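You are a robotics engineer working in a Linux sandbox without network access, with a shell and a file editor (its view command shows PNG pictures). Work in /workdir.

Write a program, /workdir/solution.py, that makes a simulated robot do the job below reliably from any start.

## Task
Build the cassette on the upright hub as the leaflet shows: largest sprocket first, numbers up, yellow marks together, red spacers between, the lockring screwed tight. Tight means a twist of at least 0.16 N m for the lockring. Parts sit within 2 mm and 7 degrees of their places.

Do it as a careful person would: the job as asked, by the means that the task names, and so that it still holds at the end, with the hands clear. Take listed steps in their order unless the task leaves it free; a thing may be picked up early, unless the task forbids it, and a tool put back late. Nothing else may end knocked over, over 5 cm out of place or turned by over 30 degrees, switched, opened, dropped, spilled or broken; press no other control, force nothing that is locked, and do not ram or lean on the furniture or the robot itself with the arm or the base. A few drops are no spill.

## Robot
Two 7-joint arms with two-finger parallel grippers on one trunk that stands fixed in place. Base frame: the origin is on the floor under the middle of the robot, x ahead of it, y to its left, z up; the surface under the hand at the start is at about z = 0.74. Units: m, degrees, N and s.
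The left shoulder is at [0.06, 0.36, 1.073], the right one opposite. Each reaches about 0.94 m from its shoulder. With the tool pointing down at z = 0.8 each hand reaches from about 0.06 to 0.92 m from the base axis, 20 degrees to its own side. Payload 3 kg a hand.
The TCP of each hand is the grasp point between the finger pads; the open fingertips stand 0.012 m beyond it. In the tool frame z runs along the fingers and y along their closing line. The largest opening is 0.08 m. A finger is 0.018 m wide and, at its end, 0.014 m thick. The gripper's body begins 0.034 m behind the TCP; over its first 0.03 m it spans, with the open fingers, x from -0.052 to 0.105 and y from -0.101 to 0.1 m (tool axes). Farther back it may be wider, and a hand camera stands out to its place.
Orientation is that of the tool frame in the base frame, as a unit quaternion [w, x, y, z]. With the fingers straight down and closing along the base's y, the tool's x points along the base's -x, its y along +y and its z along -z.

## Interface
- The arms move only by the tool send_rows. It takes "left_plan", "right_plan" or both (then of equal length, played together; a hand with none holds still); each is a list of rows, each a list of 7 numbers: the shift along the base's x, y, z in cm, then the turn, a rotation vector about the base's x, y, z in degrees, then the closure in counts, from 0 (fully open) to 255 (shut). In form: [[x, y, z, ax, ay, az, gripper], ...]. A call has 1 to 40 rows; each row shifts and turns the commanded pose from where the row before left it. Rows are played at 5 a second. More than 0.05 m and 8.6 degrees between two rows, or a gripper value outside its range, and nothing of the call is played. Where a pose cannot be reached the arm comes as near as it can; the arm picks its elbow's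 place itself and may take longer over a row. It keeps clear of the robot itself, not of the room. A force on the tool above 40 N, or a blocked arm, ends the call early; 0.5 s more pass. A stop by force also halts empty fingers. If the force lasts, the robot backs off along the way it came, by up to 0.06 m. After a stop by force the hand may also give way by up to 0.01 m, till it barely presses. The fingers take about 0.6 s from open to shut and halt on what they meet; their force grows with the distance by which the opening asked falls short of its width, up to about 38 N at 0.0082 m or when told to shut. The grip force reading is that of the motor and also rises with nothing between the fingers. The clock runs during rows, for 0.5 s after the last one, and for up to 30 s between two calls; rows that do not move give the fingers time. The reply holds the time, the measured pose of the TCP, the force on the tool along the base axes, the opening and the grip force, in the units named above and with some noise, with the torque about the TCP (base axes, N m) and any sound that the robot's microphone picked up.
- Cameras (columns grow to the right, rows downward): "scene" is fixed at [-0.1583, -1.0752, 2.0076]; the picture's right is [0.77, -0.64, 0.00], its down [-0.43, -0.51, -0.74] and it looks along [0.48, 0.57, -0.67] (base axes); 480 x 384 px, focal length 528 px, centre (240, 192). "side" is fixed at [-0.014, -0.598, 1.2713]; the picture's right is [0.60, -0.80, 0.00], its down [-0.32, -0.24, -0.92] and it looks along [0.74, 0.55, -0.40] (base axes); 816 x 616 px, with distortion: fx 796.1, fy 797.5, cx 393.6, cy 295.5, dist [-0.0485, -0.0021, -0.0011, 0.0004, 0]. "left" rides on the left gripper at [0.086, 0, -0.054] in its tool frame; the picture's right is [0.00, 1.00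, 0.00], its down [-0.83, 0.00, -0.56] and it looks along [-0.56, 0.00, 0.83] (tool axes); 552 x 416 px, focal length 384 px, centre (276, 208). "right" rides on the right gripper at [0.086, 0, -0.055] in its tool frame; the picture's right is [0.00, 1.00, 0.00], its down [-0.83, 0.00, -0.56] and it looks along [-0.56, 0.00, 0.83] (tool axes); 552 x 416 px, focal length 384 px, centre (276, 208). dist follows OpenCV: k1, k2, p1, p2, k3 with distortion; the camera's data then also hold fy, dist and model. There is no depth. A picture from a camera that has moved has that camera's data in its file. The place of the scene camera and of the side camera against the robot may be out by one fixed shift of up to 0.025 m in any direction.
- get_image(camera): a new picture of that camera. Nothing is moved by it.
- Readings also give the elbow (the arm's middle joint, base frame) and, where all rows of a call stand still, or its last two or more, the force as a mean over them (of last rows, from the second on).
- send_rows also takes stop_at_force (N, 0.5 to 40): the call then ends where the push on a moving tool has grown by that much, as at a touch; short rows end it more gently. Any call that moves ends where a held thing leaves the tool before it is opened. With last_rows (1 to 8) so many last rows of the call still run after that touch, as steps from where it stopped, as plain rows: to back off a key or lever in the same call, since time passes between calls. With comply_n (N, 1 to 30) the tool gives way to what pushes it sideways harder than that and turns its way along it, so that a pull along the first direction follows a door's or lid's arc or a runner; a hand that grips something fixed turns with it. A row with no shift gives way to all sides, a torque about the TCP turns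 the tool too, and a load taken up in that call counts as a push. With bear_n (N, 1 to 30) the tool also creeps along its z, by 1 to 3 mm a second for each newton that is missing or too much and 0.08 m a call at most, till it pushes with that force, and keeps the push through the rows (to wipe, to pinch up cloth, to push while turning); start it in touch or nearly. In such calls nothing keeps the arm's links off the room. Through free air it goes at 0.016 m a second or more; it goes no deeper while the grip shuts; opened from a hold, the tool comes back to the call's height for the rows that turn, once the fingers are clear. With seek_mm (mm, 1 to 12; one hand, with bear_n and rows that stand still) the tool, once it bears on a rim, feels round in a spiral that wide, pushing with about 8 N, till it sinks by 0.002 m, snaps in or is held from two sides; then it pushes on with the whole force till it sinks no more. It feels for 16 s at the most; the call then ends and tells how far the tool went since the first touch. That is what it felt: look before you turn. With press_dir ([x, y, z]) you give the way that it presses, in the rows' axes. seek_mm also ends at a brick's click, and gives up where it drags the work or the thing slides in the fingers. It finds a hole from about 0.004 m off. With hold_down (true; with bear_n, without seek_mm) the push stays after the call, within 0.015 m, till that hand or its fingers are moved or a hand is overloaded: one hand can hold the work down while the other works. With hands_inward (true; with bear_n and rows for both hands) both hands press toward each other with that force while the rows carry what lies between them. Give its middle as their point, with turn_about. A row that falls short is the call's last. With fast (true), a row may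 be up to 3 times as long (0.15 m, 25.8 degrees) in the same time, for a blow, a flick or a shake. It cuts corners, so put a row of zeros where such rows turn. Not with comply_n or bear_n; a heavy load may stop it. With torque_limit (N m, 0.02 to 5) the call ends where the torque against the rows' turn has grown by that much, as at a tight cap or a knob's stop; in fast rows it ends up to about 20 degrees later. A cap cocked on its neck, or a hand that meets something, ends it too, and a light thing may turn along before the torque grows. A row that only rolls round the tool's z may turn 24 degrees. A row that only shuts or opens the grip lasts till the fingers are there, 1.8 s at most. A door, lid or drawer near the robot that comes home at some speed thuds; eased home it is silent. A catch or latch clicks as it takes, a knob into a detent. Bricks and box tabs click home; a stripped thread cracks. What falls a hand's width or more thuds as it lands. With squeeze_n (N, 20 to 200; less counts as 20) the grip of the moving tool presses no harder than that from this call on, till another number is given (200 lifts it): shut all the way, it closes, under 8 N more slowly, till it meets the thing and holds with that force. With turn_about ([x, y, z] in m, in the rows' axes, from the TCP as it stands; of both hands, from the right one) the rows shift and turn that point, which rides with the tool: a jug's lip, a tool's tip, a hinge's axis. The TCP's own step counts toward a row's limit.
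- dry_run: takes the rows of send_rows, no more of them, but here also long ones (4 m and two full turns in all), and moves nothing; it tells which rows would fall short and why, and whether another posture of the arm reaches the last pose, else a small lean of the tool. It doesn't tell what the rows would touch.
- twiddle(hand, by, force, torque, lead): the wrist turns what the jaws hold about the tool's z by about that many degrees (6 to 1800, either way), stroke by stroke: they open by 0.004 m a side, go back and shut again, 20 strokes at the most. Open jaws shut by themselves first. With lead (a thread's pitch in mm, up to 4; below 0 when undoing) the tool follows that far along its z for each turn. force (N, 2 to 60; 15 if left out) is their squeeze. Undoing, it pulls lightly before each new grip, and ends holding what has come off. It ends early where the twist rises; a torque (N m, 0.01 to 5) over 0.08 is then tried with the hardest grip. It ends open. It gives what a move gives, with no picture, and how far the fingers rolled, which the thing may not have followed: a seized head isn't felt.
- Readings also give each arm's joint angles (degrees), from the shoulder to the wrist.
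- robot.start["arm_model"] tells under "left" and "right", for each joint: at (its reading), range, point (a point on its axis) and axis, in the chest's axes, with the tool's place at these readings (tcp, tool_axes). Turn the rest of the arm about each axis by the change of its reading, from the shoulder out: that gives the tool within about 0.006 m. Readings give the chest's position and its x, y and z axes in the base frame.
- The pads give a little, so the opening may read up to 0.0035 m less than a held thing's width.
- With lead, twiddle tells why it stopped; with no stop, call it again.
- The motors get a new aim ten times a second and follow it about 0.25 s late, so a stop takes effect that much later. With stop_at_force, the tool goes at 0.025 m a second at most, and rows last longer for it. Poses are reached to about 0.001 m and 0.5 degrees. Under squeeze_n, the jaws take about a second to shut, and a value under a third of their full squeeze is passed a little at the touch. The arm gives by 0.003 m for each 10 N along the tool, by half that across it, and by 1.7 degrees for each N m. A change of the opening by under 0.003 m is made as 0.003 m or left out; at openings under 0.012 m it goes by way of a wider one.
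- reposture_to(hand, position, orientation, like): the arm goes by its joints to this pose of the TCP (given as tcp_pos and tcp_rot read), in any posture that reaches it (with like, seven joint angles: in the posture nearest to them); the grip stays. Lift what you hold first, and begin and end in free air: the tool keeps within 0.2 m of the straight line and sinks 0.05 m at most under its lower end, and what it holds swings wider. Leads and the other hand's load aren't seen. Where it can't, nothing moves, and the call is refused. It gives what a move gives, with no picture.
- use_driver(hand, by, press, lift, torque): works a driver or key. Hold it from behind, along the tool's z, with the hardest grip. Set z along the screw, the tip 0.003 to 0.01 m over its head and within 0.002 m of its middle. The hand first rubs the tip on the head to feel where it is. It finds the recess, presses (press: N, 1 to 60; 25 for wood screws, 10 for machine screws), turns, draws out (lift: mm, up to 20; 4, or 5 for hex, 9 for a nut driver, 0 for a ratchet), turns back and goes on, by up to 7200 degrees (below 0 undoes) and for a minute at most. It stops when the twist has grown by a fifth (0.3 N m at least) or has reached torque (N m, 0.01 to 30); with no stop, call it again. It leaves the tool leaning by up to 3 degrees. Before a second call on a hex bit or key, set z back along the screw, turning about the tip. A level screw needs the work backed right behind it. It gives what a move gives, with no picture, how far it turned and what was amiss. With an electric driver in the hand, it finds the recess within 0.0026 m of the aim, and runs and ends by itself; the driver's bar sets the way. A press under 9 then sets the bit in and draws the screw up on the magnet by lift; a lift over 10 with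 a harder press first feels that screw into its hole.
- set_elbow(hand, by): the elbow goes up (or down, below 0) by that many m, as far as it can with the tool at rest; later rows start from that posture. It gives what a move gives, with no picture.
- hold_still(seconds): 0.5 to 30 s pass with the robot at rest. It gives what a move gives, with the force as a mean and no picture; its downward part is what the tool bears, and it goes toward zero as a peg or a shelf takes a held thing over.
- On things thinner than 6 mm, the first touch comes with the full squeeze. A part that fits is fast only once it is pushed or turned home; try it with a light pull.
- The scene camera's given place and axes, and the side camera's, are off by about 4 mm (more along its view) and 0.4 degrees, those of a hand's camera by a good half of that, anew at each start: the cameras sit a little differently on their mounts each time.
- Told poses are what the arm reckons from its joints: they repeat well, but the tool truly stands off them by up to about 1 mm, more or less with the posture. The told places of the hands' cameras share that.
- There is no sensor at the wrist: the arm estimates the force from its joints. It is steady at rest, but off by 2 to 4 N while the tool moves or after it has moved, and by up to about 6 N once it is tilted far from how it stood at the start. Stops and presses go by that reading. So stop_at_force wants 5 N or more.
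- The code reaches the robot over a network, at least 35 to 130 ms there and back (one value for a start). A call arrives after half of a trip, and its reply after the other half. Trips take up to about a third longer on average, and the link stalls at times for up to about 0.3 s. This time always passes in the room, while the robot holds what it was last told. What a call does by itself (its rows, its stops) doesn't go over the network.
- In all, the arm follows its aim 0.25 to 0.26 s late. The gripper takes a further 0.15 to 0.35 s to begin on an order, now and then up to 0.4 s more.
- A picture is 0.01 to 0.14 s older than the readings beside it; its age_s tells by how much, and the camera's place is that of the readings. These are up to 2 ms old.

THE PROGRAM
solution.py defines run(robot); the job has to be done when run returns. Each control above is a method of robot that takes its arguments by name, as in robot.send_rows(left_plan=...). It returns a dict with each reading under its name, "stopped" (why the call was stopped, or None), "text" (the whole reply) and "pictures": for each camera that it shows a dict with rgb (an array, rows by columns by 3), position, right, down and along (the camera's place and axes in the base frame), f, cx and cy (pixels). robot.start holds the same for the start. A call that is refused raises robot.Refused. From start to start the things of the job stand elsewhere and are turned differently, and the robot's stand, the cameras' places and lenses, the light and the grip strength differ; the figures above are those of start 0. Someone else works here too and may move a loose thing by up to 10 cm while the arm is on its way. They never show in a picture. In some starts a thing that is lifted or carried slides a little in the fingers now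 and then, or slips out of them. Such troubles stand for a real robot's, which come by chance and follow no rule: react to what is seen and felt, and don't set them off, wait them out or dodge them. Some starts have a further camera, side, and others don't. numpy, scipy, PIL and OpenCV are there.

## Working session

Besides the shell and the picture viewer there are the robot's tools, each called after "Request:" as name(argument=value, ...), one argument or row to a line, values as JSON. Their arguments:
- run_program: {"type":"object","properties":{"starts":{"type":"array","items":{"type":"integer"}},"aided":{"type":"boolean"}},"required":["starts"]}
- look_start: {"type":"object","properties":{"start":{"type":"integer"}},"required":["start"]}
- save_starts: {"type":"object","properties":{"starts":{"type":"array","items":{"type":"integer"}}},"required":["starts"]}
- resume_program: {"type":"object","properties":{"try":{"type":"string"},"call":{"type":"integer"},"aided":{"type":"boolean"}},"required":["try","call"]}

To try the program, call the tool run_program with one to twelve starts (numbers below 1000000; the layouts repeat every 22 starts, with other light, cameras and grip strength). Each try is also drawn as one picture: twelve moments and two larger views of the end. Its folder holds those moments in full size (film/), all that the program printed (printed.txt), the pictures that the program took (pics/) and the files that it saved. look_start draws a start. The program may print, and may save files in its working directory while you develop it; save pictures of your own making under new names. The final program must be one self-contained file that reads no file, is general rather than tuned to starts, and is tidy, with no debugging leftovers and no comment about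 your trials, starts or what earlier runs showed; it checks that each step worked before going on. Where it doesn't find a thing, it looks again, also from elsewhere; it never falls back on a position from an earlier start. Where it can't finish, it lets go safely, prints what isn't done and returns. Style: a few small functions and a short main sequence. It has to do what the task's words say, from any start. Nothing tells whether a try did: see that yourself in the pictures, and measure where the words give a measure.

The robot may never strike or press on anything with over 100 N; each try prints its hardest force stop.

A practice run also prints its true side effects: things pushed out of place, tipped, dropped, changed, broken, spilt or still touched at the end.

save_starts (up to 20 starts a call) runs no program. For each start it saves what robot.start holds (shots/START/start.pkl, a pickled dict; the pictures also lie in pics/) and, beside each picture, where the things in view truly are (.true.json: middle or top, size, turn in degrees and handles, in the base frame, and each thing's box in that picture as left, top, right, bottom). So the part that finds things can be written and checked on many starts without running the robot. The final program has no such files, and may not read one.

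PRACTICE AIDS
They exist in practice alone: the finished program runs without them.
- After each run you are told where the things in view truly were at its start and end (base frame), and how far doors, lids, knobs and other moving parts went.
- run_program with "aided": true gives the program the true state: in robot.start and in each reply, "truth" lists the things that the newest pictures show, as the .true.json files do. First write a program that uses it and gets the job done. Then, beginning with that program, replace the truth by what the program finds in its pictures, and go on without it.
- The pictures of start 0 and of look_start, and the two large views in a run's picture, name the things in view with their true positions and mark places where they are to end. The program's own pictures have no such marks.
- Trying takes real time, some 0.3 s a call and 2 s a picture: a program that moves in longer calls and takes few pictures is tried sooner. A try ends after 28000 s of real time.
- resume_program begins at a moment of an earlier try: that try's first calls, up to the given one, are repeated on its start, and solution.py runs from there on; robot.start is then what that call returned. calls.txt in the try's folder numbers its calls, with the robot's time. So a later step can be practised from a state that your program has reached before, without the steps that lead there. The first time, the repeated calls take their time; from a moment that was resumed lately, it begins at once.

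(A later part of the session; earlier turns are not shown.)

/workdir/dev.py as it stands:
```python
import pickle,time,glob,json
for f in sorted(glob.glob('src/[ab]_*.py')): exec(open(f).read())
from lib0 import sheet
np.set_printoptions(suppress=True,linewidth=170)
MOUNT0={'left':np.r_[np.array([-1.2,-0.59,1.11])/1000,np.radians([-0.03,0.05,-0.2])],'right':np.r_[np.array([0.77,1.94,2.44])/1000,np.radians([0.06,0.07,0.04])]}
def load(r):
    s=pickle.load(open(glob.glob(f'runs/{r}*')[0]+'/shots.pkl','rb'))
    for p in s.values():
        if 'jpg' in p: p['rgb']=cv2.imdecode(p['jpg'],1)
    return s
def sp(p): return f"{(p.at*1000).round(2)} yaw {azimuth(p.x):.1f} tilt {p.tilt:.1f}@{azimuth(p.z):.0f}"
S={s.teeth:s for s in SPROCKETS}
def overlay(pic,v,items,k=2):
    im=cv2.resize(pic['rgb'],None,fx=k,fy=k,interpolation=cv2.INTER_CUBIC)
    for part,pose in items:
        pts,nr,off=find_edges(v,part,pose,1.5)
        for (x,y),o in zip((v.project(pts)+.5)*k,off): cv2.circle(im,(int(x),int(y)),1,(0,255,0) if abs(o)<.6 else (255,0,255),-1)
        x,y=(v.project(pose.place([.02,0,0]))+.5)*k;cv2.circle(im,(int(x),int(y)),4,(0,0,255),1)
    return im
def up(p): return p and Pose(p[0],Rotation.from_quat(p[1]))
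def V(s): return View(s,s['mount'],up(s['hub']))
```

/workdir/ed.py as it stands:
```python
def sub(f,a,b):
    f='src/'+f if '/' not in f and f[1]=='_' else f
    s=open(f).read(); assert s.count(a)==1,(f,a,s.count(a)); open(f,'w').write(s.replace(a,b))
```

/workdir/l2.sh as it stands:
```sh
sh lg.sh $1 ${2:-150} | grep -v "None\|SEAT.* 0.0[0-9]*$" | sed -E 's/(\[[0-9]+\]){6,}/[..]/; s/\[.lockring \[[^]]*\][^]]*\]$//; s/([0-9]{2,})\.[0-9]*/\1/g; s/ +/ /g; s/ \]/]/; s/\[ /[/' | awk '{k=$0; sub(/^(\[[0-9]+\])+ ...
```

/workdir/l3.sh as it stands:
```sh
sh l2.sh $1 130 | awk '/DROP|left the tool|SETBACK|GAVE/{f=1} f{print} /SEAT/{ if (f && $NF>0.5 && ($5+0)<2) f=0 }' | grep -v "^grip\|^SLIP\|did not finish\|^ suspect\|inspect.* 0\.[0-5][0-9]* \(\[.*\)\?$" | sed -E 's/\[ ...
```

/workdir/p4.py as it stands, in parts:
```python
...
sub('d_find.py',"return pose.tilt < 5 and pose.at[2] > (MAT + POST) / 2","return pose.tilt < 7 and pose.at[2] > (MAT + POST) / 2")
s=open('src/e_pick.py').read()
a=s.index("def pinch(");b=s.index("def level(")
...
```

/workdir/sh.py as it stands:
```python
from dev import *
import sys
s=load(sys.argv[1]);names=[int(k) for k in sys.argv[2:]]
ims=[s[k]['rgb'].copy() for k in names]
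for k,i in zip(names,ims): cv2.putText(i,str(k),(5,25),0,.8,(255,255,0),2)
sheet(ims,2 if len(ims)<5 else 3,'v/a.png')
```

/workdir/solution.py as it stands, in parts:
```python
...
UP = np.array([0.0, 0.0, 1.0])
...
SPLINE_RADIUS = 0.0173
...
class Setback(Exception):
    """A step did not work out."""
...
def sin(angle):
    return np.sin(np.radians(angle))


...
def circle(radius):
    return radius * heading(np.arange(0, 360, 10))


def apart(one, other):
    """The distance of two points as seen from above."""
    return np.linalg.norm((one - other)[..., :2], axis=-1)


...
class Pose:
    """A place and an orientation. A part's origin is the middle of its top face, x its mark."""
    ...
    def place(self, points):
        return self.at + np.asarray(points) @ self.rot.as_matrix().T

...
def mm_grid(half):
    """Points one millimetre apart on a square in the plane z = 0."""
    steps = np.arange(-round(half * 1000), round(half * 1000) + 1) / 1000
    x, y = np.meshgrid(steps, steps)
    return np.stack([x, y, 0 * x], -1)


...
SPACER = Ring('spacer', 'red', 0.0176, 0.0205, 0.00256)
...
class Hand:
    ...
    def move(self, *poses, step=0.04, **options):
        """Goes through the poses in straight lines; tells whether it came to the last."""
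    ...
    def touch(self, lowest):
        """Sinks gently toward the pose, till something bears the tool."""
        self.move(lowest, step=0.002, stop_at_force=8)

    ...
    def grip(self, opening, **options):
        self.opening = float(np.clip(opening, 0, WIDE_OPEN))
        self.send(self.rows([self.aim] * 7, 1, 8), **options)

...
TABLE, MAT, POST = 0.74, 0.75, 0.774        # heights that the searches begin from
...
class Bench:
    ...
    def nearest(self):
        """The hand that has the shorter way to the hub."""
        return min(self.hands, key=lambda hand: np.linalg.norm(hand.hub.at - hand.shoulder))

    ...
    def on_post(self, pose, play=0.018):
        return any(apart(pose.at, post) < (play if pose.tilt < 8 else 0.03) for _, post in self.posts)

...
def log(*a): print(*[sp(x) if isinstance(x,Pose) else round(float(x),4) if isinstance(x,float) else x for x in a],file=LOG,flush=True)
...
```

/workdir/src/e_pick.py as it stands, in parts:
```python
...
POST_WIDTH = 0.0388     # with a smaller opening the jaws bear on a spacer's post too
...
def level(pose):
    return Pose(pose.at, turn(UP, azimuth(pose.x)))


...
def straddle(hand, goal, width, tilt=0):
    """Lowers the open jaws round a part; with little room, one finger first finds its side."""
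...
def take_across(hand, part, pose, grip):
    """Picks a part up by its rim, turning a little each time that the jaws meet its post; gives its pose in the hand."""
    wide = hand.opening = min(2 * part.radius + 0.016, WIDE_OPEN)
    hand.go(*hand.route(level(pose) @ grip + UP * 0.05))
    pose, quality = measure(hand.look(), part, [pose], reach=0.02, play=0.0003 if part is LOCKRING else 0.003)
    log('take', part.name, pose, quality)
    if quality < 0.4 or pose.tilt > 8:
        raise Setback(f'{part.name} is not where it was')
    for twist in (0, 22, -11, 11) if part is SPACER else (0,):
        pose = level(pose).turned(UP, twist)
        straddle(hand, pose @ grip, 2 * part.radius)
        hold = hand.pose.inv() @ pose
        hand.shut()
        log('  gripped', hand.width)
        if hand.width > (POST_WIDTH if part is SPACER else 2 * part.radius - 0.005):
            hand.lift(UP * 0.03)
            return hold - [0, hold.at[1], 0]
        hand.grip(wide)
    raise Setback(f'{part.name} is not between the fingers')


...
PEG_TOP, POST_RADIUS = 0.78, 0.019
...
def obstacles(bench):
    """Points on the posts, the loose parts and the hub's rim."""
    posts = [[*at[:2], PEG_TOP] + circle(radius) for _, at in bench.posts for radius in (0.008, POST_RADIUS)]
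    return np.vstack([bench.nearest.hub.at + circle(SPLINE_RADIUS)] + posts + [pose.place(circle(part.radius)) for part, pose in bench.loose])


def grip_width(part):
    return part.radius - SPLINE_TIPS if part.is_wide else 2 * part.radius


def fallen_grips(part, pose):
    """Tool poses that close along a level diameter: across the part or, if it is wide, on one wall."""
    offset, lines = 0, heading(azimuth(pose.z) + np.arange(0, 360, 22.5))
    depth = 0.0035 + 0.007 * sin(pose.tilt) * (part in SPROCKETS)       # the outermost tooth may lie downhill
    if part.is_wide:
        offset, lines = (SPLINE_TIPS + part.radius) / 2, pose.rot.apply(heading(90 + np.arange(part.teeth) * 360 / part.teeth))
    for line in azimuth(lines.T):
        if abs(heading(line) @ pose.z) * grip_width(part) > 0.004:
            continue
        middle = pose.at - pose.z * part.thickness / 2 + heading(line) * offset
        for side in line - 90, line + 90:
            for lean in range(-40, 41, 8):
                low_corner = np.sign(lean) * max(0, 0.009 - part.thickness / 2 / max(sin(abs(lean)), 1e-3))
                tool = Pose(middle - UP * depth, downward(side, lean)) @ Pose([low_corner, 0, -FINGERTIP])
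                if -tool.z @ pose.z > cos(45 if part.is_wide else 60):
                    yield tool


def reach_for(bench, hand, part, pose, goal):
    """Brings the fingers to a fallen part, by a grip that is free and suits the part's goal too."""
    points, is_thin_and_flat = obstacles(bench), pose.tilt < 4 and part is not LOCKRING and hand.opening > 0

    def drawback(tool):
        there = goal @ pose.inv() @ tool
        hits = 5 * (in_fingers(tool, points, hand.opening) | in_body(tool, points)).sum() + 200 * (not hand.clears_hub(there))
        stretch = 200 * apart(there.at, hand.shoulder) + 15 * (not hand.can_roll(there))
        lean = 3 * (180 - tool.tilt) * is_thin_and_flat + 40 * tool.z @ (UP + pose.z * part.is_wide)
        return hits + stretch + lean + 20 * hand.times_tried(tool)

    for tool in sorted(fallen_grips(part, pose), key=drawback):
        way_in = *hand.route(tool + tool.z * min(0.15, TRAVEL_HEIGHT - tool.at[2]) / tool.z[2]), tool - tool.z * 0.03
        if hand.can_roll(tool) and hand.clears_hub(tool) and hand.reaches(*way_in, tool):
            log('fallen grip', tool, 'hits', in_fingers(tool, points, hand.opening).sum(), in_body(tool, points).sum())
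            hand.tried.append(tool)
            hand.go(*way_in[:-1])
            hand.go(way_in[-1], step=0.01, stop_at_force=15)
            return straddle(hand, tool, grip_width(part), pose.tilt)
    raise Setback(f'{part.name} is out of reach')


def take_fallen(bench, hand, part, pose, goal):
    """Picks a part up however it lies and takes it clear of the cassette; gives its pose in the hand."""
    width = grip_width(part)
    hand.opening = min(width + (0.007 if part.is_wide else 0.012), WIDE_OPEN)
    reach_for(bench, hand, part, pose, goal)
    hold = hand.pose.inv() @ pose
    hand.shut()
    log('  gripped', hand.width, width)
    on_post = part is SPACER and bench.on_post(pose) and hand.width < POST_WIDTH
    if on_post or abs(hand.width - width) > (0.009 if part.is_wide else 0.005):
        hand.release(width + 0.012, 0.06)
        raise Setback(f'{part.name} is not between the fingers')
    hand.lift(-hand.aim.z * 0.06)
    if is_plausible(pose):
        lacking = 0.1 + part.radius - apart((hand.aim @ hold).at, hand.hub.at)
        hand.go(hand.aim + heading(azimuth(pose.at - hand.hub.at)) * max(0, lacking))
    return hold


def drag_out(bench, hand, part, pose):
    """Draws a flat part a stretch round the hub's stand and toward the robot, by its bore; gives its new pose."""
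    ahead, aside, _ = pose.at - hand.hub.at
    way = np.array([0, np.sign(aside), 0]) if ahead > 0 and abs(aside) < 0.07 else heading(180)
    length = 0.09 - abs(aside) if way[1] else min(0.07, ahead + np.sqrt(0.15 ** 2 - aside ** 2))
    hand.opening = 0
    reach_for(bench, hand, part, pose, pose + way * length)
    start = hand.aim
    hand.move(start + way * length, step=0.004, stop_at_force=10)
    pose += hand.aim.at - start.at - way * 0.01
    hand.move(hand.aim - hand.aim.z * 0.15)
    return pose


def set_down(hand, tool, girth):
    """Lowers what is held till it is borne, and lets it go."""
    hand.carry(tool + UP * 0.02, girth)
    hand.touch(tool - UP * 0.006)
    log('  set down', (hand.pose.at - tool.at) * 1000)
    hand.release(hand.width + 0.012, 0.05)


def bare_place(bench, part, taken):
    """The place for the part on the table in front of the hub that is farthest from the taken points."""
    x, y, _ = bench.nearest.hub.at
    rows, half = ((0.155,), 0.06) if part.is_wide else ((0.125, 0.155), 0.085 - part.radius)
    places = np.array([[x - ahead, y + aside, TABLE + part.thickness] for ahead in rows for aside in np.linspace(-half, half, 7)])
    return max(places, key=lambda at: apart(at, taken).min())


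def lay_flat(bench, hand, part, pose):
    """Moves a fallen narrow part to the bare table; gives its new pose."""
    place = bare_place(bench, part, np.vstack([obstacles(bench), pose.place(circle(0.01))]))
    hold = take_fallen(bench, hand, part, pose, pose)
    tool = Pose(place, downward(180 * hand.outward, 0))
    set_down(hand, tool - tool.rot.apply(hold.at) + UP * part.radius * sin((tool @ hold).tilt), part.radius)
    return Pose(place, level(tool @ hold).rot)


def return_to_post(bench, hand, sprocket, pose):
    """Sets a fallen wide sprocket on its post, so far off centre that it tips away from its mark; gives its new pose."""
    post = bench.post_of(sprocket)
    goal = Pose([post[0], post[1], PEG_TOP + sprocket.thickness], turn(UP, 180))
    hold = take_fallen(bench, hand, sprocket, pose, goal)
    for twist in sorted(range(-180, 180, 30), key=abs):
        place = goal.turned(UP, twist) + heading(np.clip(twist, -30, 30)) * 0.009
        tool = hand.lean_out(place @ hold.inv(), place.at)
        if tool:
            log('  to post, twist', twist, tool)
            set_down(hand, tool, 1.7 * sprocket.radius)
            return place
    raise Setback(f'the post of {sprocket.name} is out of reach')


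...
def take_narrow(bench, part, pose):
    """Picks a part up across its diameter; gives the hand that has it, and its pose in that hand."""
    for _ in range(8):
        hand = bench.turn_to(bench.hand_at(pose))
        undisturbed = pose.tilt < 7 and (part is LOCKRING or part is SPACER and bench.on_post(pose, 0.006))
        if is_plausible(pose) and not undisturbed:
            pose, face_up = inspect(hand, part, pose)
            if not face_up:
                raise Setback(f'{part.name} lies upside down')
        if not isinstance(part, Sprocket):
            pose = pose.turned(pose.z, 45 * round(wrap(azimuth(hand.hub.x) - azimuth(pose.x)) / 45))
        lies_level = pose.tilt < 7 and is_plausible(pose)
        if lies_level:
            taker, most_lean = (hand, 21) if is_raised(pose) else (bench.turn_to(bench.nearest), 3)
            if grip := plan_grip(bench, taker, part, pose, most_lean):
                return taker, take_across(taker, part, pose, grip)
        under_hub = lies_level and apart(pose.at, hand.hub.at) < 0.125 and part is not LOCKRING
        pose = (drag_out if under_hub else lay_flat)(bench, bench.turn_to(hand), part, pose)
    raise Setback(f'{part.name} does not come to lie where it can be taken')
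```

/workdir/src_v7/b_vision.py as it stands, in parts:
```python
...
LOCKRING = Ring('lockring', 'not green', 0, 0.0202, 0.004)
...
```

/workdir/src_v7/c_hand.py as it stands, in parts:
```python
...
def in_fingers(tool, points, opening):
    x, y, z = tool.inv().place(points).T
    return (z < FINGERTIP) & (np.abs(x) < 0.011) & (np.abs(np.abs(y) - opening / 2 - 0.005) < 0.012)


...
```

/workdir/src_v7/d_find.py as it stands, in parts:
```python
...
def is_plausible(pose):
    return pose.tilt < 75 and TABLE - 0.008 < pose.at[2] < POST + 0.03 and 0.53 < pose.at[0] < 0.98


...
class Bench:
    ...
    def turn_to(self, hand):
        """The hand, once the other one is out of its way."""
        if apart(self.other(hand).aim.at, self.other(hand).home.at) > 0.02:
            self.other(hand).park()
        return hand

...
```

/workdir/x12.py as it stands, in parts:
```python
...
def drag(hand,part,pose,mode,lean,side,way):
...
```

View /workdir/v/a.png

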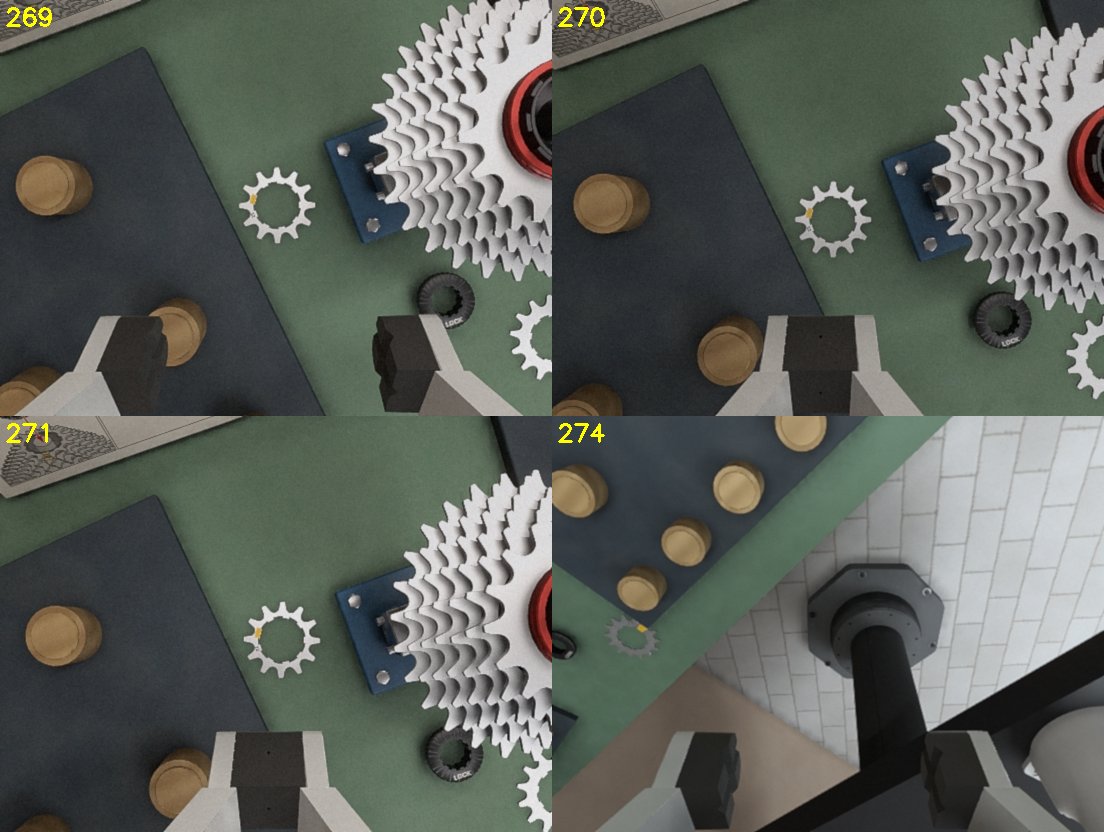

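```bash
cd /workdir && cat ed.py && cat > e1.py <<'E'
from ed import sub
f='src/e_pick.py'
sub(f,'''    """Points on the posts, the loose parts and the hub's rim."""
    posts = [[*at[:2], PEG_TOP] + circle(radius) for _, at in bench.posts for radius in (0.008, POST_RADIUS)]
    return np.vstack([bench.nearest.hub.at + circle(SPLINE_RADIUS)] + posts + [pose.place(circle(part.radius)) for part, pose in bench.loose])
''','''    """Points on the posts, the mats round them, the loose parts, and the hub with its stand."""
    patch, hub = mm_grid(0.048)[::8, ::8].reshape(-1, 3) + UP * (TABLE + MAT) / 2, bench.nearest.hub.at
    post = np.vstack([patch, circle(0.008) + UP * PEG_TOP, circle(POST_RADIUS) + UP * PEG_TOP])
    fixed = [post + at * [1, 1, 0] for _, at in bench.posts] + [patch * [0.8, 1.1, 1] + hub * [1, 1, 0], hub + circle(SPLINE_RADIUS)]
    return np.vstack(fixed + [pose.place(circle(part.radius)) for part, pose in bench.loose])
''')
sub(f,'for lean in range(-40, 41, 8):','for lean in range(-16, 41, 8):')
sub(f,'''suits the part's goal too."""''','''suits the part's goal too; tells whether there is one."""''')
sub(f,'''            return straddle(hand, tool, grip_width(part), pose.tilt)
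    raise Setback(f'{part.name} is out of reach')
''','''            straddle(hand, tool, grip_width(part), pose.tilt)
            return True
    return False
''')
sub(f,'''takes it clear of the cassette; gives its pose in the hand."""''','''takes it clear of the cassette; gives its pose in the hand, or None."""''')
sub(f,'''    reach_for(bench, hand, part, pose, goal)
    hold =''','''    if not reach_for(bench, hand, part, pose, goal):
        return None
    hold =''')
sub(f,'bench.on_post(pose) and hand.width < POST_WIDTH','bench.on_post(level(pose), 0.015) and hand.width < POST_WIDTH')
s=open(f).read()
a=s.index('def drag_out');b=s.index('def set_down')
s=s[:a]+'''def drag(bench, hand, part, pose):
    """Draws a part by its bore a stretch toward the bare table, round what is in its way; gives its new pose."""
    sag, points = part.radius * sin(pose.tilt), obstacles(bench)
    goal, points = bare_place(bench, part, points), points[points[:, 2] > pose.at[2] - sag - 0.003]

    def drawback(way):
        overlaps = [max(0, part.radius - apart(pose.at + share * way, points).min()) for share in (0.4, 0.7, 1)]
        return apart(pose.at + way, goal) + 3 * sum(overlaps)

    way, bore = min(circle(0.05), key=drawback), Pose(pose.at + pose.z * [0.012, 0.012, 0])
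    log('drag', way * 1000)
    hand.opening = 0
    if not reach_for(bench, hand, SPACER, bore, bore + way):
        raise Setback(f'{part.name} is out of reach')
    hand.touch(hand.aim - UP * sag)
    start = hand.aim
    hand.move(start + way, step=0.004, stop_at_force=10)
    pose = level(pose) + 0.85 * (hand.aim.at - start.at) - UP * sag
    hand.move(hand.aim - hand.aim.z * 0.15)
    return pose


'''+s[b:]
open(f,'w').write(s)
sub(f,'''    rows, half = ((0.155,), 0.06) if part.is_wide else ((0.125, 0.155), 0.085 - part.radius)
    places = np.array([[x - ahead, y + aside, TABLE + part.thickness] for ahead in rows for aside in np.linspace(-half, half, 7)])
    return max(places, key=lambda at: apart(at, taken).min())
''','''    places = product(x - np.linspace(0.14, 0.21 - part.radius, 3), y + np.linspace(-0.06, 0.06, 13), [TABLE + part.thickness])
    return max(map(np.array, places), key=lambda at: apart(at, taken).min())
''')
sub(f,'''    hold = take_fallen(bench, hand, part, pose, pose)
''','''    hold = take_fallen(bench, hand, part, pose, pose)
    if not hold:
        return drag(bench, hand, part, pose)
''')
sub(f,'''    hold = take_fallen(bench, hand, sprocket, pose, goal)
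''','''    hold = take_fallen(bench, hand, sprocket, pose, goal)
    if not hold:
        return drag(bench, hand, sprocket, pose)
''')
sub(f,'(drag_out if under_hub','(drag if under_hub')
sub(f,'''        hand.grip(wide)
    raise Setback''','''        hand.grip(wide)
    hand.tried.append(pose @ grip)
    raise Setback''')
E
python e1.py && python mk.py x11.py && tail -3 x11.py && python -m pyflakes solution.py 2>&1 | head
```

```text
def sub(f,a,b):
    f='src/'+f if '/' not in f and f[1]=='_' else f
    s=open(f).read(); assert s.count(a)==1,(f,a,s.count(a)); open(f,'w').write(s.replace(a,b))
            bench.search()
    return step(bench, *arguments)
SEED=5;WHICH=(10,11,12,14,15,16,17);RANGE={True:(2,16),False:(4,24)}
python3.13: No module named pyflakes
```

Request:
run_program(
  starts=[14,15,16],
)

```text
start 14: the program ran to its end; ended at 2514 s after 1292 calls; force stops 1, the hardest at 40 N; side effects: none; picture: runs/051_start14/film.png
truly, at the start (base frame, m): cassette sprocket middle [0.83, 0.384, 0.775], turned -64.0 degrees; cassette sprocket middle [0.844, 0.225, 0.775], turned -63.0 degrees; cassette sprocket middle [0.703, 0.401, 0.775], turned -84.0 degrees; cassette sprocket middle [0.712, 0.296, 0.775], turned -100.0 degrees; cassette sprocket middle [0.722, 0.184, 0.775], turned -116.0 degrees; spacer ring middle [0.605, 0.387, 0.775], turned -85.0 degrees; spacer ring middle [0.612, 0.312, 0.775], turned -85.0 degrees; spacer ring middle [0.619, 0.238, 0.775], turned -85.0 degrees; spacer ring middle [0.625, 0.163, 0.775], turned -85.0 degrees; cassette sprocket middle [0.859, -0.196, 0.775], turned -101.0 degrees; cassette sprocket middle [0.851, -0.356, 0.775], turned -99.0 degrees; cassette sprocket middle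 [0.728, -0.199, 0.775], turned -125.0 degrees; cassette sprocket middle [0.727, -0.339, 0.775], turned -124.0 degrees; spacer ring middle [0.638, -0.152, 0.775], turned -93.0 degrees; spacer ring middle [0.634, -0.227, 0.775], turned -93.0 degrees; spacer ring middle [0.631, -0.302, 0.775], turned -93.0 degrees
truly, at the end (base frame, m): cassette sprocket middle [0.768, -0.015, 0.865], turned -90.0 degrees; cassette sprocket middle [0.768, -0.015, 0.878], turned -91.0 degrees; cassette sprocket middle [0.768, -0.015, 0.899], turned -90.0 degrees; cassette sprocket middle [0.768, -0.015, 0.886], turned -91.0 degrees; cassette sprocket middle [0.768, -0.015, 0.894], turned -91.0 degrees; spacer ring middle [0.768, -0.015, 0.876], turned -95.0 degrees; spacer ring middle [0.768, -0.015, 0.88], turned -90.0 degrees; spacer ring middle [0.768, -0.015, 0.871], turned -89.0 degrees; spacer ring middle [0.768, -0.015, 0.867], turned -90.0 degrees; cassette sprocket middle [0.768, -0.015, 0.874], turned -89.0 degrees; cassette sprocket middle [0.768, -0.015, 0.869], turned -89.0 degrees; cassette sprocket middle [0.768, -0.015, 0.882], turned -89.0 degrees; cassette sprocket middle [0.768, -0.015, 0.89], turned -91.0 degrees; spacer ring middle [0.768, -0.015, 0.884], turned -90.0 degrees; spacer ring middle [0.768, -0.015, 0.888], turned 87.0 degrees; spacer ring middle [0.768, -0.015, 0.897], turned -87.0 degrees
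A part has slipped from the left hand
A part has slipped from the right hand
A part has slipped from the right hand
A part has slipped from the left hand
A part has slipped from the right hand
A part has slipped from the left hand
A part has slipped from the right hand
A part has slipped from the left hand

start 15: the program ran to its end; ended at 3455 s after 1722 calls; force stops 0; side effects: none; picture: runs/051_start15/film.png
truly, at the start (base frame, m): cassette sprocket middle [0.819, 0.371, 0.775], turned -67.0 degrees; cassette sprocket middle [0.825, 0.211, 0.775], turned -66.0 degrees; cassette sprocket middle [0.693, 0.394, 0.775], turned -87.0 degrees; cassette sprocket middle [0.697, 0.288, 0.775], turned -103.0 degrees; cassette sprocket middle [0.701, 0.176, 0.775], turned -119.0 degrees; spacer ring middle [0.596, 0.385, 0.775], turned -88.0 degrees; spacer ring middle [0.598, 0.31, 0.775], turned -88.0 degrees; spacer ring middle [0.601, 0.235, 0.775], turned -88.0 degrees; spacer ring middle [0.604, 0.16, 0.775], turned -88.0 degrees; cassette sprocket middle [0.869, -0.189, 0.775], turned -99.0 degrees; cassette sprocket middle [0.868, -0.349, 0.775], turned -97.0 degrees; cassette sprocket middle [0.738, -0.198, 0.775], turned -122.0 degrees; cassette sprocket middle [0.743, -0.338, 0.775], turned -122.0 degrees; spacer ring middle [0.647, -0.155, 0.775], turned -91.0 degrees; spacer ring middle [0.646, -0.23, 0.775], turned -91.0 degrees; spacer ring middle [0.645, -0.305, 0.775], turned -91.0 degrees
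truly, at the end (base frame, m): cassette sprocket middle [0.768, 0.035, 0.865], turned -90.0 degrees; cassette sprocket middle [0.768, 0.035, 0.878], turned -90.0 degrees; cassette sprocket middle [0.768, 0.035, 0.892], turned -90.0 degrees; cassette sprocket middle [0.768, 0.035, 0.886], turned -90.0 degrees; cassette sprocket middle [0.768, 0.035, 0.89], turned -90.0 degrees; spacer ring middle [0.768, 0.035, 0.884], turned -96.0 degrees; spacer ring middle [0.598, 0.312, 0.775], turned -88.0 degrees; spacer ring middle [0.6, 0.237, 0.775], turned -88.0 degrees; spacer ring middle [0.612, 0.079, 0.741], turned 125.0 degrees; cassette sprocket middle [0.768, 0.035, 0.874], turned -90.0 degrees; cassette sprocket middle [0.768, 0.035, 0.869], turned -90.0 degrees; cassette sprocket middle [0.768, 0.035, 0.882], turned -89.0 degrees; cassette sprocket middle [0.768, 0.035, 0.888], turned -90.0 degrees; spacer ring middle [0.768, 0.035, 0.867], turned -92.0 degrees; spacer ring middle [0.768, 0.035, 0.88], turned -96.0 degrees; spacer ring middle [0.768, 0.035, 0.876], turned -110.0 degrees
A part has slipped from the left hand
A part has slipped from the left hand
A part has slipped from the right hand
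A part has slipped from the left hand
A part has slipped from the left hand

start 16: the program ran to its end; ended at 2070 s after 1221 calls; force stops 1, the hardest at 40 N; side effects: none; picture: runs/051_start16/film.png
truly, at the start (base frame, m): cassette sprocket middle [0.87, 0.392, 0.775], turned -69.0 degrees; cassette sprocket middle [0.868, 0.232, 0.775], turned -69.0 degrees; cassette sprocket middle [0.746, 0.422, 0.775], turned -90.0 degrees; cassette sprocket middle [0.744, 0.316, 0.775], turned -106.0 degrees; cassette sprocket middle [0.743, 0.204, 0.775], turned -122.0 degrees; spacer ring middle [0.648, 0.418, 0.775], turned -91.0 degrees; spacer ring middle [0.647, 0.343, 0.775], turned -91.0 degrees; spacer ring middle [0.646, 0.268, 0.775], turned -91.0 degrees; spacer ring middle [0.644, 0.193, 0.775], turned -91.0 degrees; cassette sprocket middle [0.825, -0.228, 0.775], turned -90.0 degrees; cassette sprocket middle [0.849, -0.386, 0.775], turned -88.0 degrees; cassette sprocket middle [0.697, -0.257, 0.775], turned -113.0 degrees; cassette sprocket middle [0.724, -0.395, 0.775], turned -113.0 degrees; spacer ring middle [0.6, -0.229, 0.775], turned -81.0 degrees; spacer ring middle [0.611, -0.303, 0.775], turned -81.0 degrees; spacer ring middle [0.622, -0.377, 0.775], turned -81.0 degrees
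truly, at the end (base frame, m): cassette sprocket middle [0.769, -0.015, 0.865], turned -90.0 degrees; cassette sprocket middle [0.768, -0.015, 0.878], turned -91.0 degrees; cassette sprocket middle [0.768, -0.015, 0.899], turned -90.0 degrees; cassette sprocket middle [0.768, -0.015, 0.886], turned -89.0 degrees; cassette sprocket middle [0.768, -0.015, 0.894], turned -90.0 degrees; spacer ring middle [0.768, -0.015, 0.867], turned -88.0 degrees; spacer ring middle [0.768, -0.015, 0.88], turned -93.0 degrees; spacer ring middle [0.769, -0.015, 0.871], turned -110.0 degrees; spacer ring middle [0.768, -0.015, 0.876], turned -97.0 degrees; cassette sprocket middle [0.768, -0.015, 0.874], turned -90.0 degrees; cassette sprocket middle [0.768, -0.015, 0.869], turned -90.0 degrees; cassette sprocket middle [0.768, -0.015, 0.882], turned -90.0 degrees; cassette sprocket middle [0.768, -0.015, 0.89], turned -90.0 degrees; spacer ring middle [0.768, -0.015, 0.892], turned -91.0 degrees; spacer ring middle [0.768, -0.015, 0.884], turned -91.0 degrees; spacer ring middle [0.768, -0.015, 0.888], turned -86.0 degrees
A part has slipped from the left hand
A part has slipped from the right hand
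A part has slipped from the right hand
A part has slipped from the left hand
A part has slipped from the right hand
A part has slipped from the left hand
A part has slipped from the right hand
```

```bash
cd /workdir; sh l3.sh 051_start15 | sed -n 8,150p; grep -c SETBACK runs/051_start1[46]/log.txt; grep -h "SETBACK\|^drag\|GAVE" runs/051_start1[46]/log.txt
```

```text
 set down [-0.13 -0.02 -5.2]
[123]inspect S18 [596 31 742] -66 t0.9@139 1.0 [89]
[124]take S18 [596 31 742] -66 t0.1@-15 1.0
 gripped 0.0766
 reached [0.16 0.02 -5.7] 0.1 t0.2@119 release -0.015
[128]SEAT S18 [-0.34 -0.36 -0.57] 0.2 t0.4 -40 0.87
DROP left [742 54 926] 45 t179@158
[135][136][137]survey missing ['spacer', 'S14'] 
[138]inspect spacer [601 234 778] 0.0 t1.7@-47 1.0 
[139]inspect spacer [624 95 748] -0.2 t11@87 0.925 
[140]twins [624 94 747] -0.0 t11@87 0.88 [624 93 748] yaw -179 tilt 15@-87 0.87
[141]inspect S14 [706 181 773] 151 t43@44 0.9609 [166]
===== spacer [624 94 747] -0.0 t11@87
[142]inspect spacer [624 95 748] 0.0 t13@93 0.85 
[143]twins [624 94 747] -0.1 t13@93 0.95 [624 93 748] yaw 179 tilt 15@-89 0.89
fallen grip [623 96 754] 115 t172@-64 hits 4 63
SETBACK something is in the way of the fingers
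[149][150][151]survey missing ['S14'] ['lockring [637 -45 748] -0.0 t2.0@-101', 'spacer [628 92 751]
[152]inspect S14 [706 181 773] 151 t43@44 0.9612 [159]
===== spacer [628 92 751] 100 t7.7@-97
[153]inspect spacer [624 95 748] -0.4 t13@83 0.9167 
[154]twins [624 94 748] 1.4 t13@85 0.97 [624 93 748] yaw 179 tilt 15@-86 0.95
fallen grip [624 93 756] 107 t164@-72 hits 1 83
SETBACK something is in the way of the fingers
[160][161][162]survey missing ['spacer', 'S14'] 
[163]inspect spacer [624 95 748] -0.2 t13@88 0.925 
[164]twins [624 94 747] 1.5 t13@90 0.93 [624 93 748] yaw -178 tilt 16@-87 0.94
[165]inspect S14 [706 181 774] 151 t44@44 0.9609 [156]
===== spacer [624 93 748] -178 t16@-87
[166]inspect spacer [624 95 748] 0.0 t13@93 0.9667 
[167]twins [624 94 748] 1.3 t13@95 0.88 [624 93 748] yaw -177 tilt 16@-87 0.85
fallen grip [623 96 755] 117 t172@-63 hits 5 58
SETBACK something is in the way of the fingers
[173][174][175]survey missing ['spacer', 'S14'] 
[176]inspect spacer [624 96 748] -0.0 t12@92 0.9417 
[177]twins [624 94 747] 0.7 t12@93 0.91 [624 93 748] yaw -178 tilt 15@-87 0.90
[178]inspect S14 [706 181 773] 151 t44@44 0.9609 [167]
===== spacer [624 94 747] 0.7 t12@93
[179]inspect spacer [624 96 748] 0.1 t14@95 0.9083 
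[180]twins [624 93 747] -1.1 t14@94 0.94 [624 92 748] yaw -179 tilt 15@-88 0.95
drag [-32 -38 0.]
fallen grip [624 89 755] 180 t180@0 hits 0 0
[181]inspect spacer [611 78 742] -0.1 t3.7@-105 0.9917 
fallen grip [613 77 749] 142 t172@143 hits 3 0
GAVE UP spacer something is in the way of the fingers
===== S16 [743 -337 775] 147 t0.1@-142
[182]inspect S16 [743 -337 776] 147 t0.1@166 1.0 [78]
[183]take S16 [743 -337 776] 147 t0.1@126 1.0
 gripped 0.069
DROP right [742 -337 814] -26 t174@-28
[189][190][191]survey missing ['S14'] ['spacer [614 77 743] 93 t0.5@-179', 'lockring [637 -45 748] y
[192]inspect S14 [706 181 774] 151 t43@44 0.9766 [168]
===== S16 [744 -337 775] 147 t0.2@-119
[193]inspect S16 [743 -337 775] 147 t0.3@-160 1.0 [80]
[194]take S16 [743 -337 775] 147 t0.1@127 1.0
 gripped 0.0691
 reached [-0.13 0.28 -5.7] 0.2 t0.0@164 release -0.0134
[199]SEAT S16 [-0.13 -0.33 0.23] -0.7 t0.7 -33 0.72
SETBACK something is in the way of the fingers
[206][207][208]survey missing ['S14'] ['spacer [614 77 744] 93 t0.8@-128', 'lockring [637 -45 748] y
[209]inspect S14 [706 181 773] 151 t44@44 0.9767 [164]
===== spacer [614 77 744] 93 t0.8@-128
[210]inspect spacer [612 78 743] 0.1 t3.6@-31 1.0 
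fallen grip [610 77 750] -143 t172@37 hits 3 0
SETBACK something is in the way of the fingers
[216][217][218]survey missing ['S14'] ['spacer [614 77 743] 94 t0.7@154', 'lockring [637 -45 748] ya
[219]inspect S14 [706 181 774] 152 t44@45 0.969 [159]
===== spacer [614 77 743] 94 t0.7@154
[220]inspect spacer [612 78 743] 0.0 t3.3@-35 1.0 
fallen grip [612 78 751] 145 t180@0 hits 3 0
SETBACK something is in the way of the fingers
[226][227][228]survey missing ['S14'] ['lockring [638 -45 748] -0.0 t2.5@-113', 'spacer [614 77 743]
[229]inspect S14 [706 181 774] 152 t43@45 0.9612 [162]
===== spacer [614 77 743] 93 t0.8@-136
[230]inspect spacer [612 78 743] 0.1 t5.2@-35 1.0 
fallen grip [611 77 750] -148 t172@32 hits 4 0
SETBACK something is in the way of the fingers
[236][237][238]survey missing ['S14'] ['spacer [613 76 742] 93 t0.2@-90', 'lockring [637 -45 748] ya
[239]inspect S14 [706 181 773] 152 t43@45 0.9688 [152]
===== spacer [613 76 742] 93 t0.2@-90
[240]inspect spacer [612 78 743] 0.0 t3.5@-40 1.0 
fallen grip [613 78 750] -175 t172@-175 hits 5 0
GAVE UP spacer something is in the way of the fingers
===== S14 [706 181 773] 152 t43@45
[241]inspect S14 [706 181 773] 152 t44@45 0.9609 [163]
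drag [-38 32 0.]
fallen grip [713 189 781] 67 t172@-112 hits 11 0
SETBACK S14 is not where it was
[251][252][253]survey missing ['S14'] ['spacer [613 76 742] 93 t0.2@99', 'lockring [637 -45 748] yaw
[254]inspect S14 [704 188 773] 166 t41@66 0.9677 [165]
===== S14 [704 188 773] 166 t41@66
[255]inspect S14 [705 188 772] 166 t40@66 0.9758 [152]
fallen grip [704 186 776] 66 t172@-114 hits 0 0
 gripped 0.0611 0.0619
DROP left [706 191 814] 66 t172@-115
[261][262][263]survey missing ['S14'] ['lockring [638 -45 748] -0.0 t2.5@-102', 'spacer [614 76 742]
[264]inspect S14 [704 190 771] 167 t36@78 0.9688 [167]
===== S14 [704 190 771] 167 t36@78
[265]inspect S14 [704 190 771] 167 t36@79 0.9535 [172]
fallen grip [704 190 776] -101 t148@-101 hits 0 0
 gripped 0.0606 0.0619
 set down [0.25 -0.18 3.7]
[266]inspect S14 [590 2.2 742] 88 t1.9@150 1.0 [122]
[267]take S14 [590 2.6 742] 88 t0.3@45 0.9925
 gripped 0.061
 reached [0.02 0.07 -6.0] 0.3 t0.2@45 release -0.0118
[270]SEAT S14 [-0.28 -0.05 -0.37] 0.3 t1.4 -12 0.72
SETBACK something is in the way of the fingers
[277][278][279]survey missing [] ['spacer [614 77 744] 93 t1.0@-153', 'lockring [637 -45 748] yaw -0
===== spacer [614 77 744] 93 t1.0@-153
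[280]inspect spacer [612 78 743] 0.1 t4.9@-40 1.0 
fallen grip [613 77 751] -40 t164@-40 hits 2 11
SETBACK something is in the way of the fingers
[286][287][288]survey missing [] ['spacer [630 98 772] -127 t5.9@153', 'lockring [637 -45 748] yaw -
===== spacer [630 98 772] -127 t5.9@153
[289]inspect spacer [612 78 743] -0.1 t2.7@36 1.0 
fallen grip [612 78 750] 148 t180@0 hits 3 0
SETBACK something is in the way of the fingers
[295][296][297]survey missing [] ['spacer [613 76 742] 93 t0.3@-167', 'lockring [637 -45 748] yaw -0
===== spacer [613 76 742] 93 t0.3@-167
[298]inspect spacer [612 78 743] 0.1 t4.8@-39 1.0 
fallen grip [613 78 751] 6.5 t164@6 hits 5 0
SETBACK something is in the way of the fingers
[304][305][306]survey missing [] ['spacer [614 76 743] 93 t0.7@155', 'lockring [637 -45 748] yaw -0.
===== spacer [614 76 743] 93 t0.7@155
[307]inspect spacer [612 78 743] 0.0 t2.9@-39 1.0 
fallen grip [613 78 750] -173 t172@-174 hits 6 0
GAVE UP spacer something is in the way of the fingers
===== S12 [694 392 777] -176 t0.4@-168
[308]inspect S12 [693 393 776] -176 t0.4@-43 1.0 [118]
[309]take S12 [693 392 776] -176 t0.3@-150 1.0
 gripped 0.0528
DROP left [693 392 809] -10 t179@51
[315][316][317]survey missing [] 
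===== S12 [693 391 777] -176 t0.6@-173
[318]inspect S12 [692 392 776] -176 t0.2@162 1.0 [119]
[319]take S12 [692 392 776] -176 t0.3@-146 1.0
 gripped 0.0528
 reached [0.1 0.3 -6.6] -0.2 t0.1@126 release -0.0102
[323]SEAT S12 [-0.44 -0.18 0.3] 0.6 t0.2 -39 0.63
SETBACK the lockring is not tight
[332][333][334]survey missing ['lockring'] []
[335]inspect lockring [612 78 754] 0.0 t1.5@-170 1.0 
runs/051_start14/log.txt:10
runs/051_start16/log.txt:10
SETBACK the left hand did not finish its move
SETBACK the right hand did not finish its move
SETBACK the right hand did not finish its move
SETBACK the left hand did not finish its move
SETBACK the right hand did not finish its move
SETBACK the left hand did not finish its move
SETBACK the right hand did not finish its move
SETBACK sprocket 12 was not found
SETBACK sprocket 12 is not where it was
SETBACK the left hand did not finish its move
SETBACK the left hand did not finish its move
SETBACK the right hand did not finish its move
SETBACK the right hand did not finish its move
SETBACK the left hand did not finish its move
SETBACK the right hand did not finish its move
SETBACK the left hand did not finish its move
SETBACK the right hand did not finish its move
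drag [-46.98 -17.1    0.  ]
SETBACK lockring is out of reach
drag [-46.98 -17.1    0.  ]
SETBACK lockring is out of reach
drag [-46.98 -17.1    0.  ]
SETBACK lockring is out of reach
drag [-46.98 -17.1    0.  ]
GAVE UP lockring lockring is out of reach
```

```bash
cd /workdir && python sh.py 051_start15 142 181 210 211; awk '/\[210\]/{f=1} f{print} /\[213\]/{exit}' runs/051_start15/log.txt | grep -v ELBOW | cut -c1-200; grep -l "GAVE UP lockring" runs/051*/log.txt; sh l3.sh 051_start14 | tail -5; sh l3.sh 051_start16 | tail -50
```

```text
[210]inspect spacer [612.37  78.31 743.71] yaw 0.1 tilt 3.6@-31 1.0 
fallen grip [610.96  77.36 750.82] yaw -143.4 tilt 172.0@37 hits 3 0
   left t=1935.1 [609.9  76.7 762.5] F[-0.1, 1.9, 0.1] w0.0532   stopped in row 3 (left hand): FORCE
  miss [-1.06 -0.66 11.68]
SETBACK something is in the way of the fingers
runs/051_start15/log.txt
runs/051_start16/log.txt
TW 0.0024 [0.7 -1.2 1.] 
TW 0.0024 [1.5 -0.29 1.5] 
TW 0.0024 [1.3 -0.29 1.7] 
TW 0.0024 [0.8 -0.59 2.8] the twist at the wrist rose to the torque asked for
[253]SEAT lockring [-0.77 -0.03 -0.69] 1.2 t0.8 121 0.98
 set down [0.49 -0.26 -3.9]
[171]inspect S14 [591 44 742] 38 t0.1@41 1.0 [95]
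[172]take S14 [590 43 741] 38 t0.1@-179 1.0
 right t=1577 [591 44 752] F[0.2, -1.0, 2.2] w0.0613 the force on the tool passed its limit
 gripped 0.0609
 reached [-0.24 -0.12 -3.4] 0.2 t0.3@-107 release -0.0067
 reached [0.52 -0.05 -6.4] -0.2 t0.5@44 release -0.0067
[179]SEAT S14 [-0.17 -0.1 0.55] -0.3 t0.4 -130 0.91
DROP right [670 -328 819] -0.1 t179@90
[186][187][188]survey missing ['spacer'] 
[189]inspect spacer [634 -395 767] 14 t52@-52 0.9 
[190]twins [634 -395 767] 14 t52@-52 0.96 [ 632 -392 767] yaw -166 tilt 52@128 0.84
===== spacer [634 -395 767] 14 t52@-52
[191]inspect spacer [635 -395 767] 14 t52@-52 0.9167 
[192]twins [634 -394 768] 14 t52@-52 0.95 [ 632 -392 766] yaw -166 tilt 51@128 0.94
fallen grip [634 -394 775] -51 t180@-0 hits 0 0
 gripped 0.0376 0.041
 set down [0.34 0.23 -1.6]
[193]inspect spacer [585 46 742] -0.0 t1.9@-129 1.0 
[194]take spacer [584 45 743] 180 t0.2@119 0.8
 gripped 0.0375
 gripped 0.0403
 reached [-0.31 0.19 -3.8] 0.1 t0.1@48 release -0.003
[198]SEAT spacer [-0.42 -0.27 -0.64] -0.5 t1.8 -164 0.99
DROP left [749 357 819] 146 t177@-26
[206][207][208]survey missing [] 
===== S12 [748 423 777] -179 t0.5@118
[209]inspect S12 [746 423 776] 179 t0.6@-90 1.0 [97]
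[210]take S12 [746 423 775] 179 t0.4@-30 1.0
 gripped 0.0534
 reached [-0.06 -0.01 -2.7] 0.2 t0.1@-81 release -0.0025
[213]SEAT S12 [-0.03 0.13 0.94] 0.3 t0.6 -155 0.86
DROP right [663 -19 924] -179 t179@27
[220][221][222]survey missing [] 
===== lockring [695 7.6 748] -0.1 t4.1@-92
drag [-46 -17 0.]
SETBACK lockring is out of reach
[228][229][230]survey missing [] 
===== lockring [695 7.4 748] -0.0 t4.0@-127
drag [-46 -17 0.]
SETBACK lockring is out of reach
[236][237][238]survey missing [] 
===== lockring [696 7.5 748] -0.1 t3.5@-107
drag [-46 -17 0.]
SETBACK lockring is out of reach
[244][245][246]survey missing [] 
===== lockring [695 7.4 748] -0.0 t3.5@-140
drag [-46 -17 0.]
GAVE UP lockring lockring is out of reach
END
```

View /workdir/v/a.png

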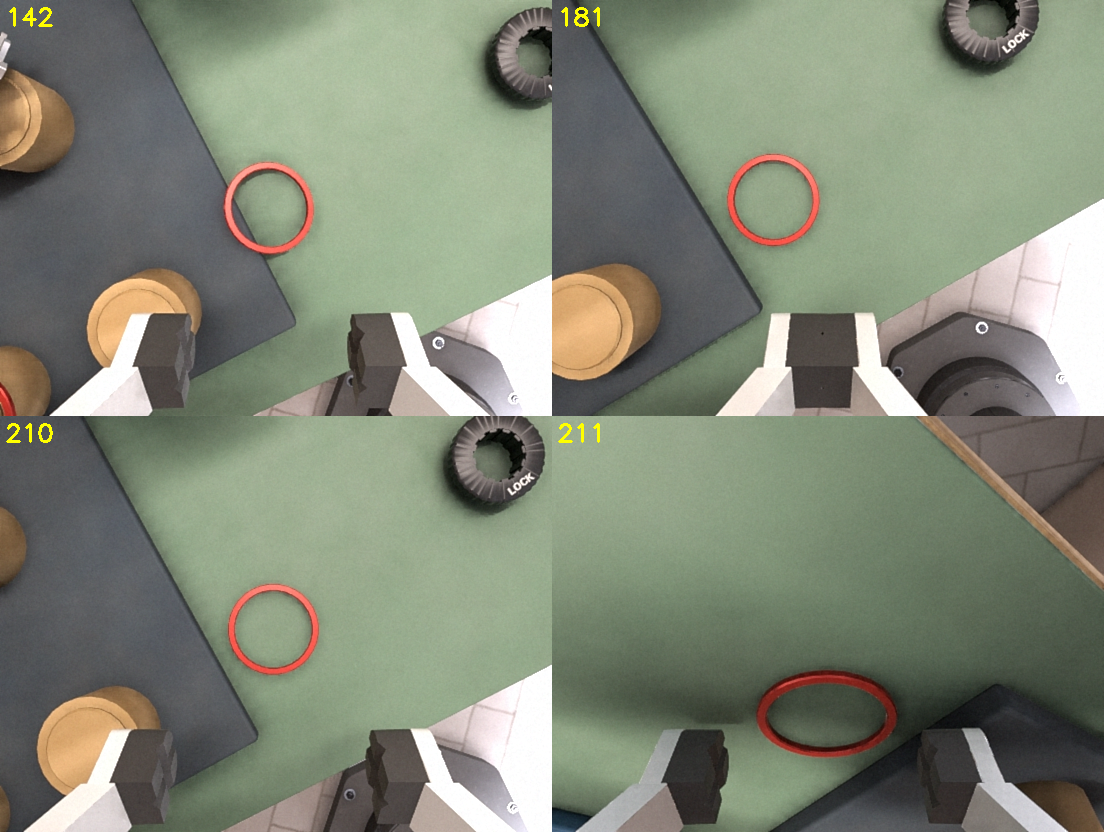

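```bash
cd /workdir && cat > e2.py <<'E'
from ed import sub
f='src/e_pick.py'
sub(f,'for lean in range(-16, 41, 8):','for lean in range(-32, 41, 8):')
sub(f,'''    points, is_thin_and_flat = obstacles(bench), pose.tilt < 4 and part is not LOCKRING and hand.opening > 0

''','''    points, is_thin = obstacles(bench), part is not LOCKRING and hand.opening > 0

    def is_awkward(tool):
        return in_fingers(tool, points, hand.opening).any() or pose.tilt < 6 and tool.tilt < 170

''')
sub(f,'''3 * (180 - tool.tilt) * is_thin_and_flat + 40''','''3 * (180 - tool.tilt) * (is_thin and pose.tilt < 4) + 40''')
sub(f,'''    for tool in sorted(fallen_grips(part, pose), key=drawback):
''','''    slides_well = is_thin and pose.at[2] < MAT + 0.001
    for tool in sorted((tool for tool in fallen_grips(part, pose) if not (slides_well and is_awkward(tool))), key=drawback):
''')
sub(f,'''        lies_level = pose.tilt < 7 and is_plausible(pose)
        if lies_level:
''','''        if pose.tilt < 7 and is_plausible(pose):
''')
sub(f,'''        under_hub = lies_level and apart(pose.at, hand.hub.at) < 0.125 and part is not LOCKRING
        pose = (drag if under_hub else lay_flat)(bench, bench.turn_to(hand), part, pose)
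''','''        pose = lay_flat(bench, bench.turn_to(hand), part, pose)
''')
E
python e2.py && sed -i 's/^SEED=.*/SEED=6;WHICH=(10,11,12,13,14,16,17);RANGE={True:(2,16),False:(8,26)}/' x11.py && python mk.py x11.py
```

```text
(no output)
```

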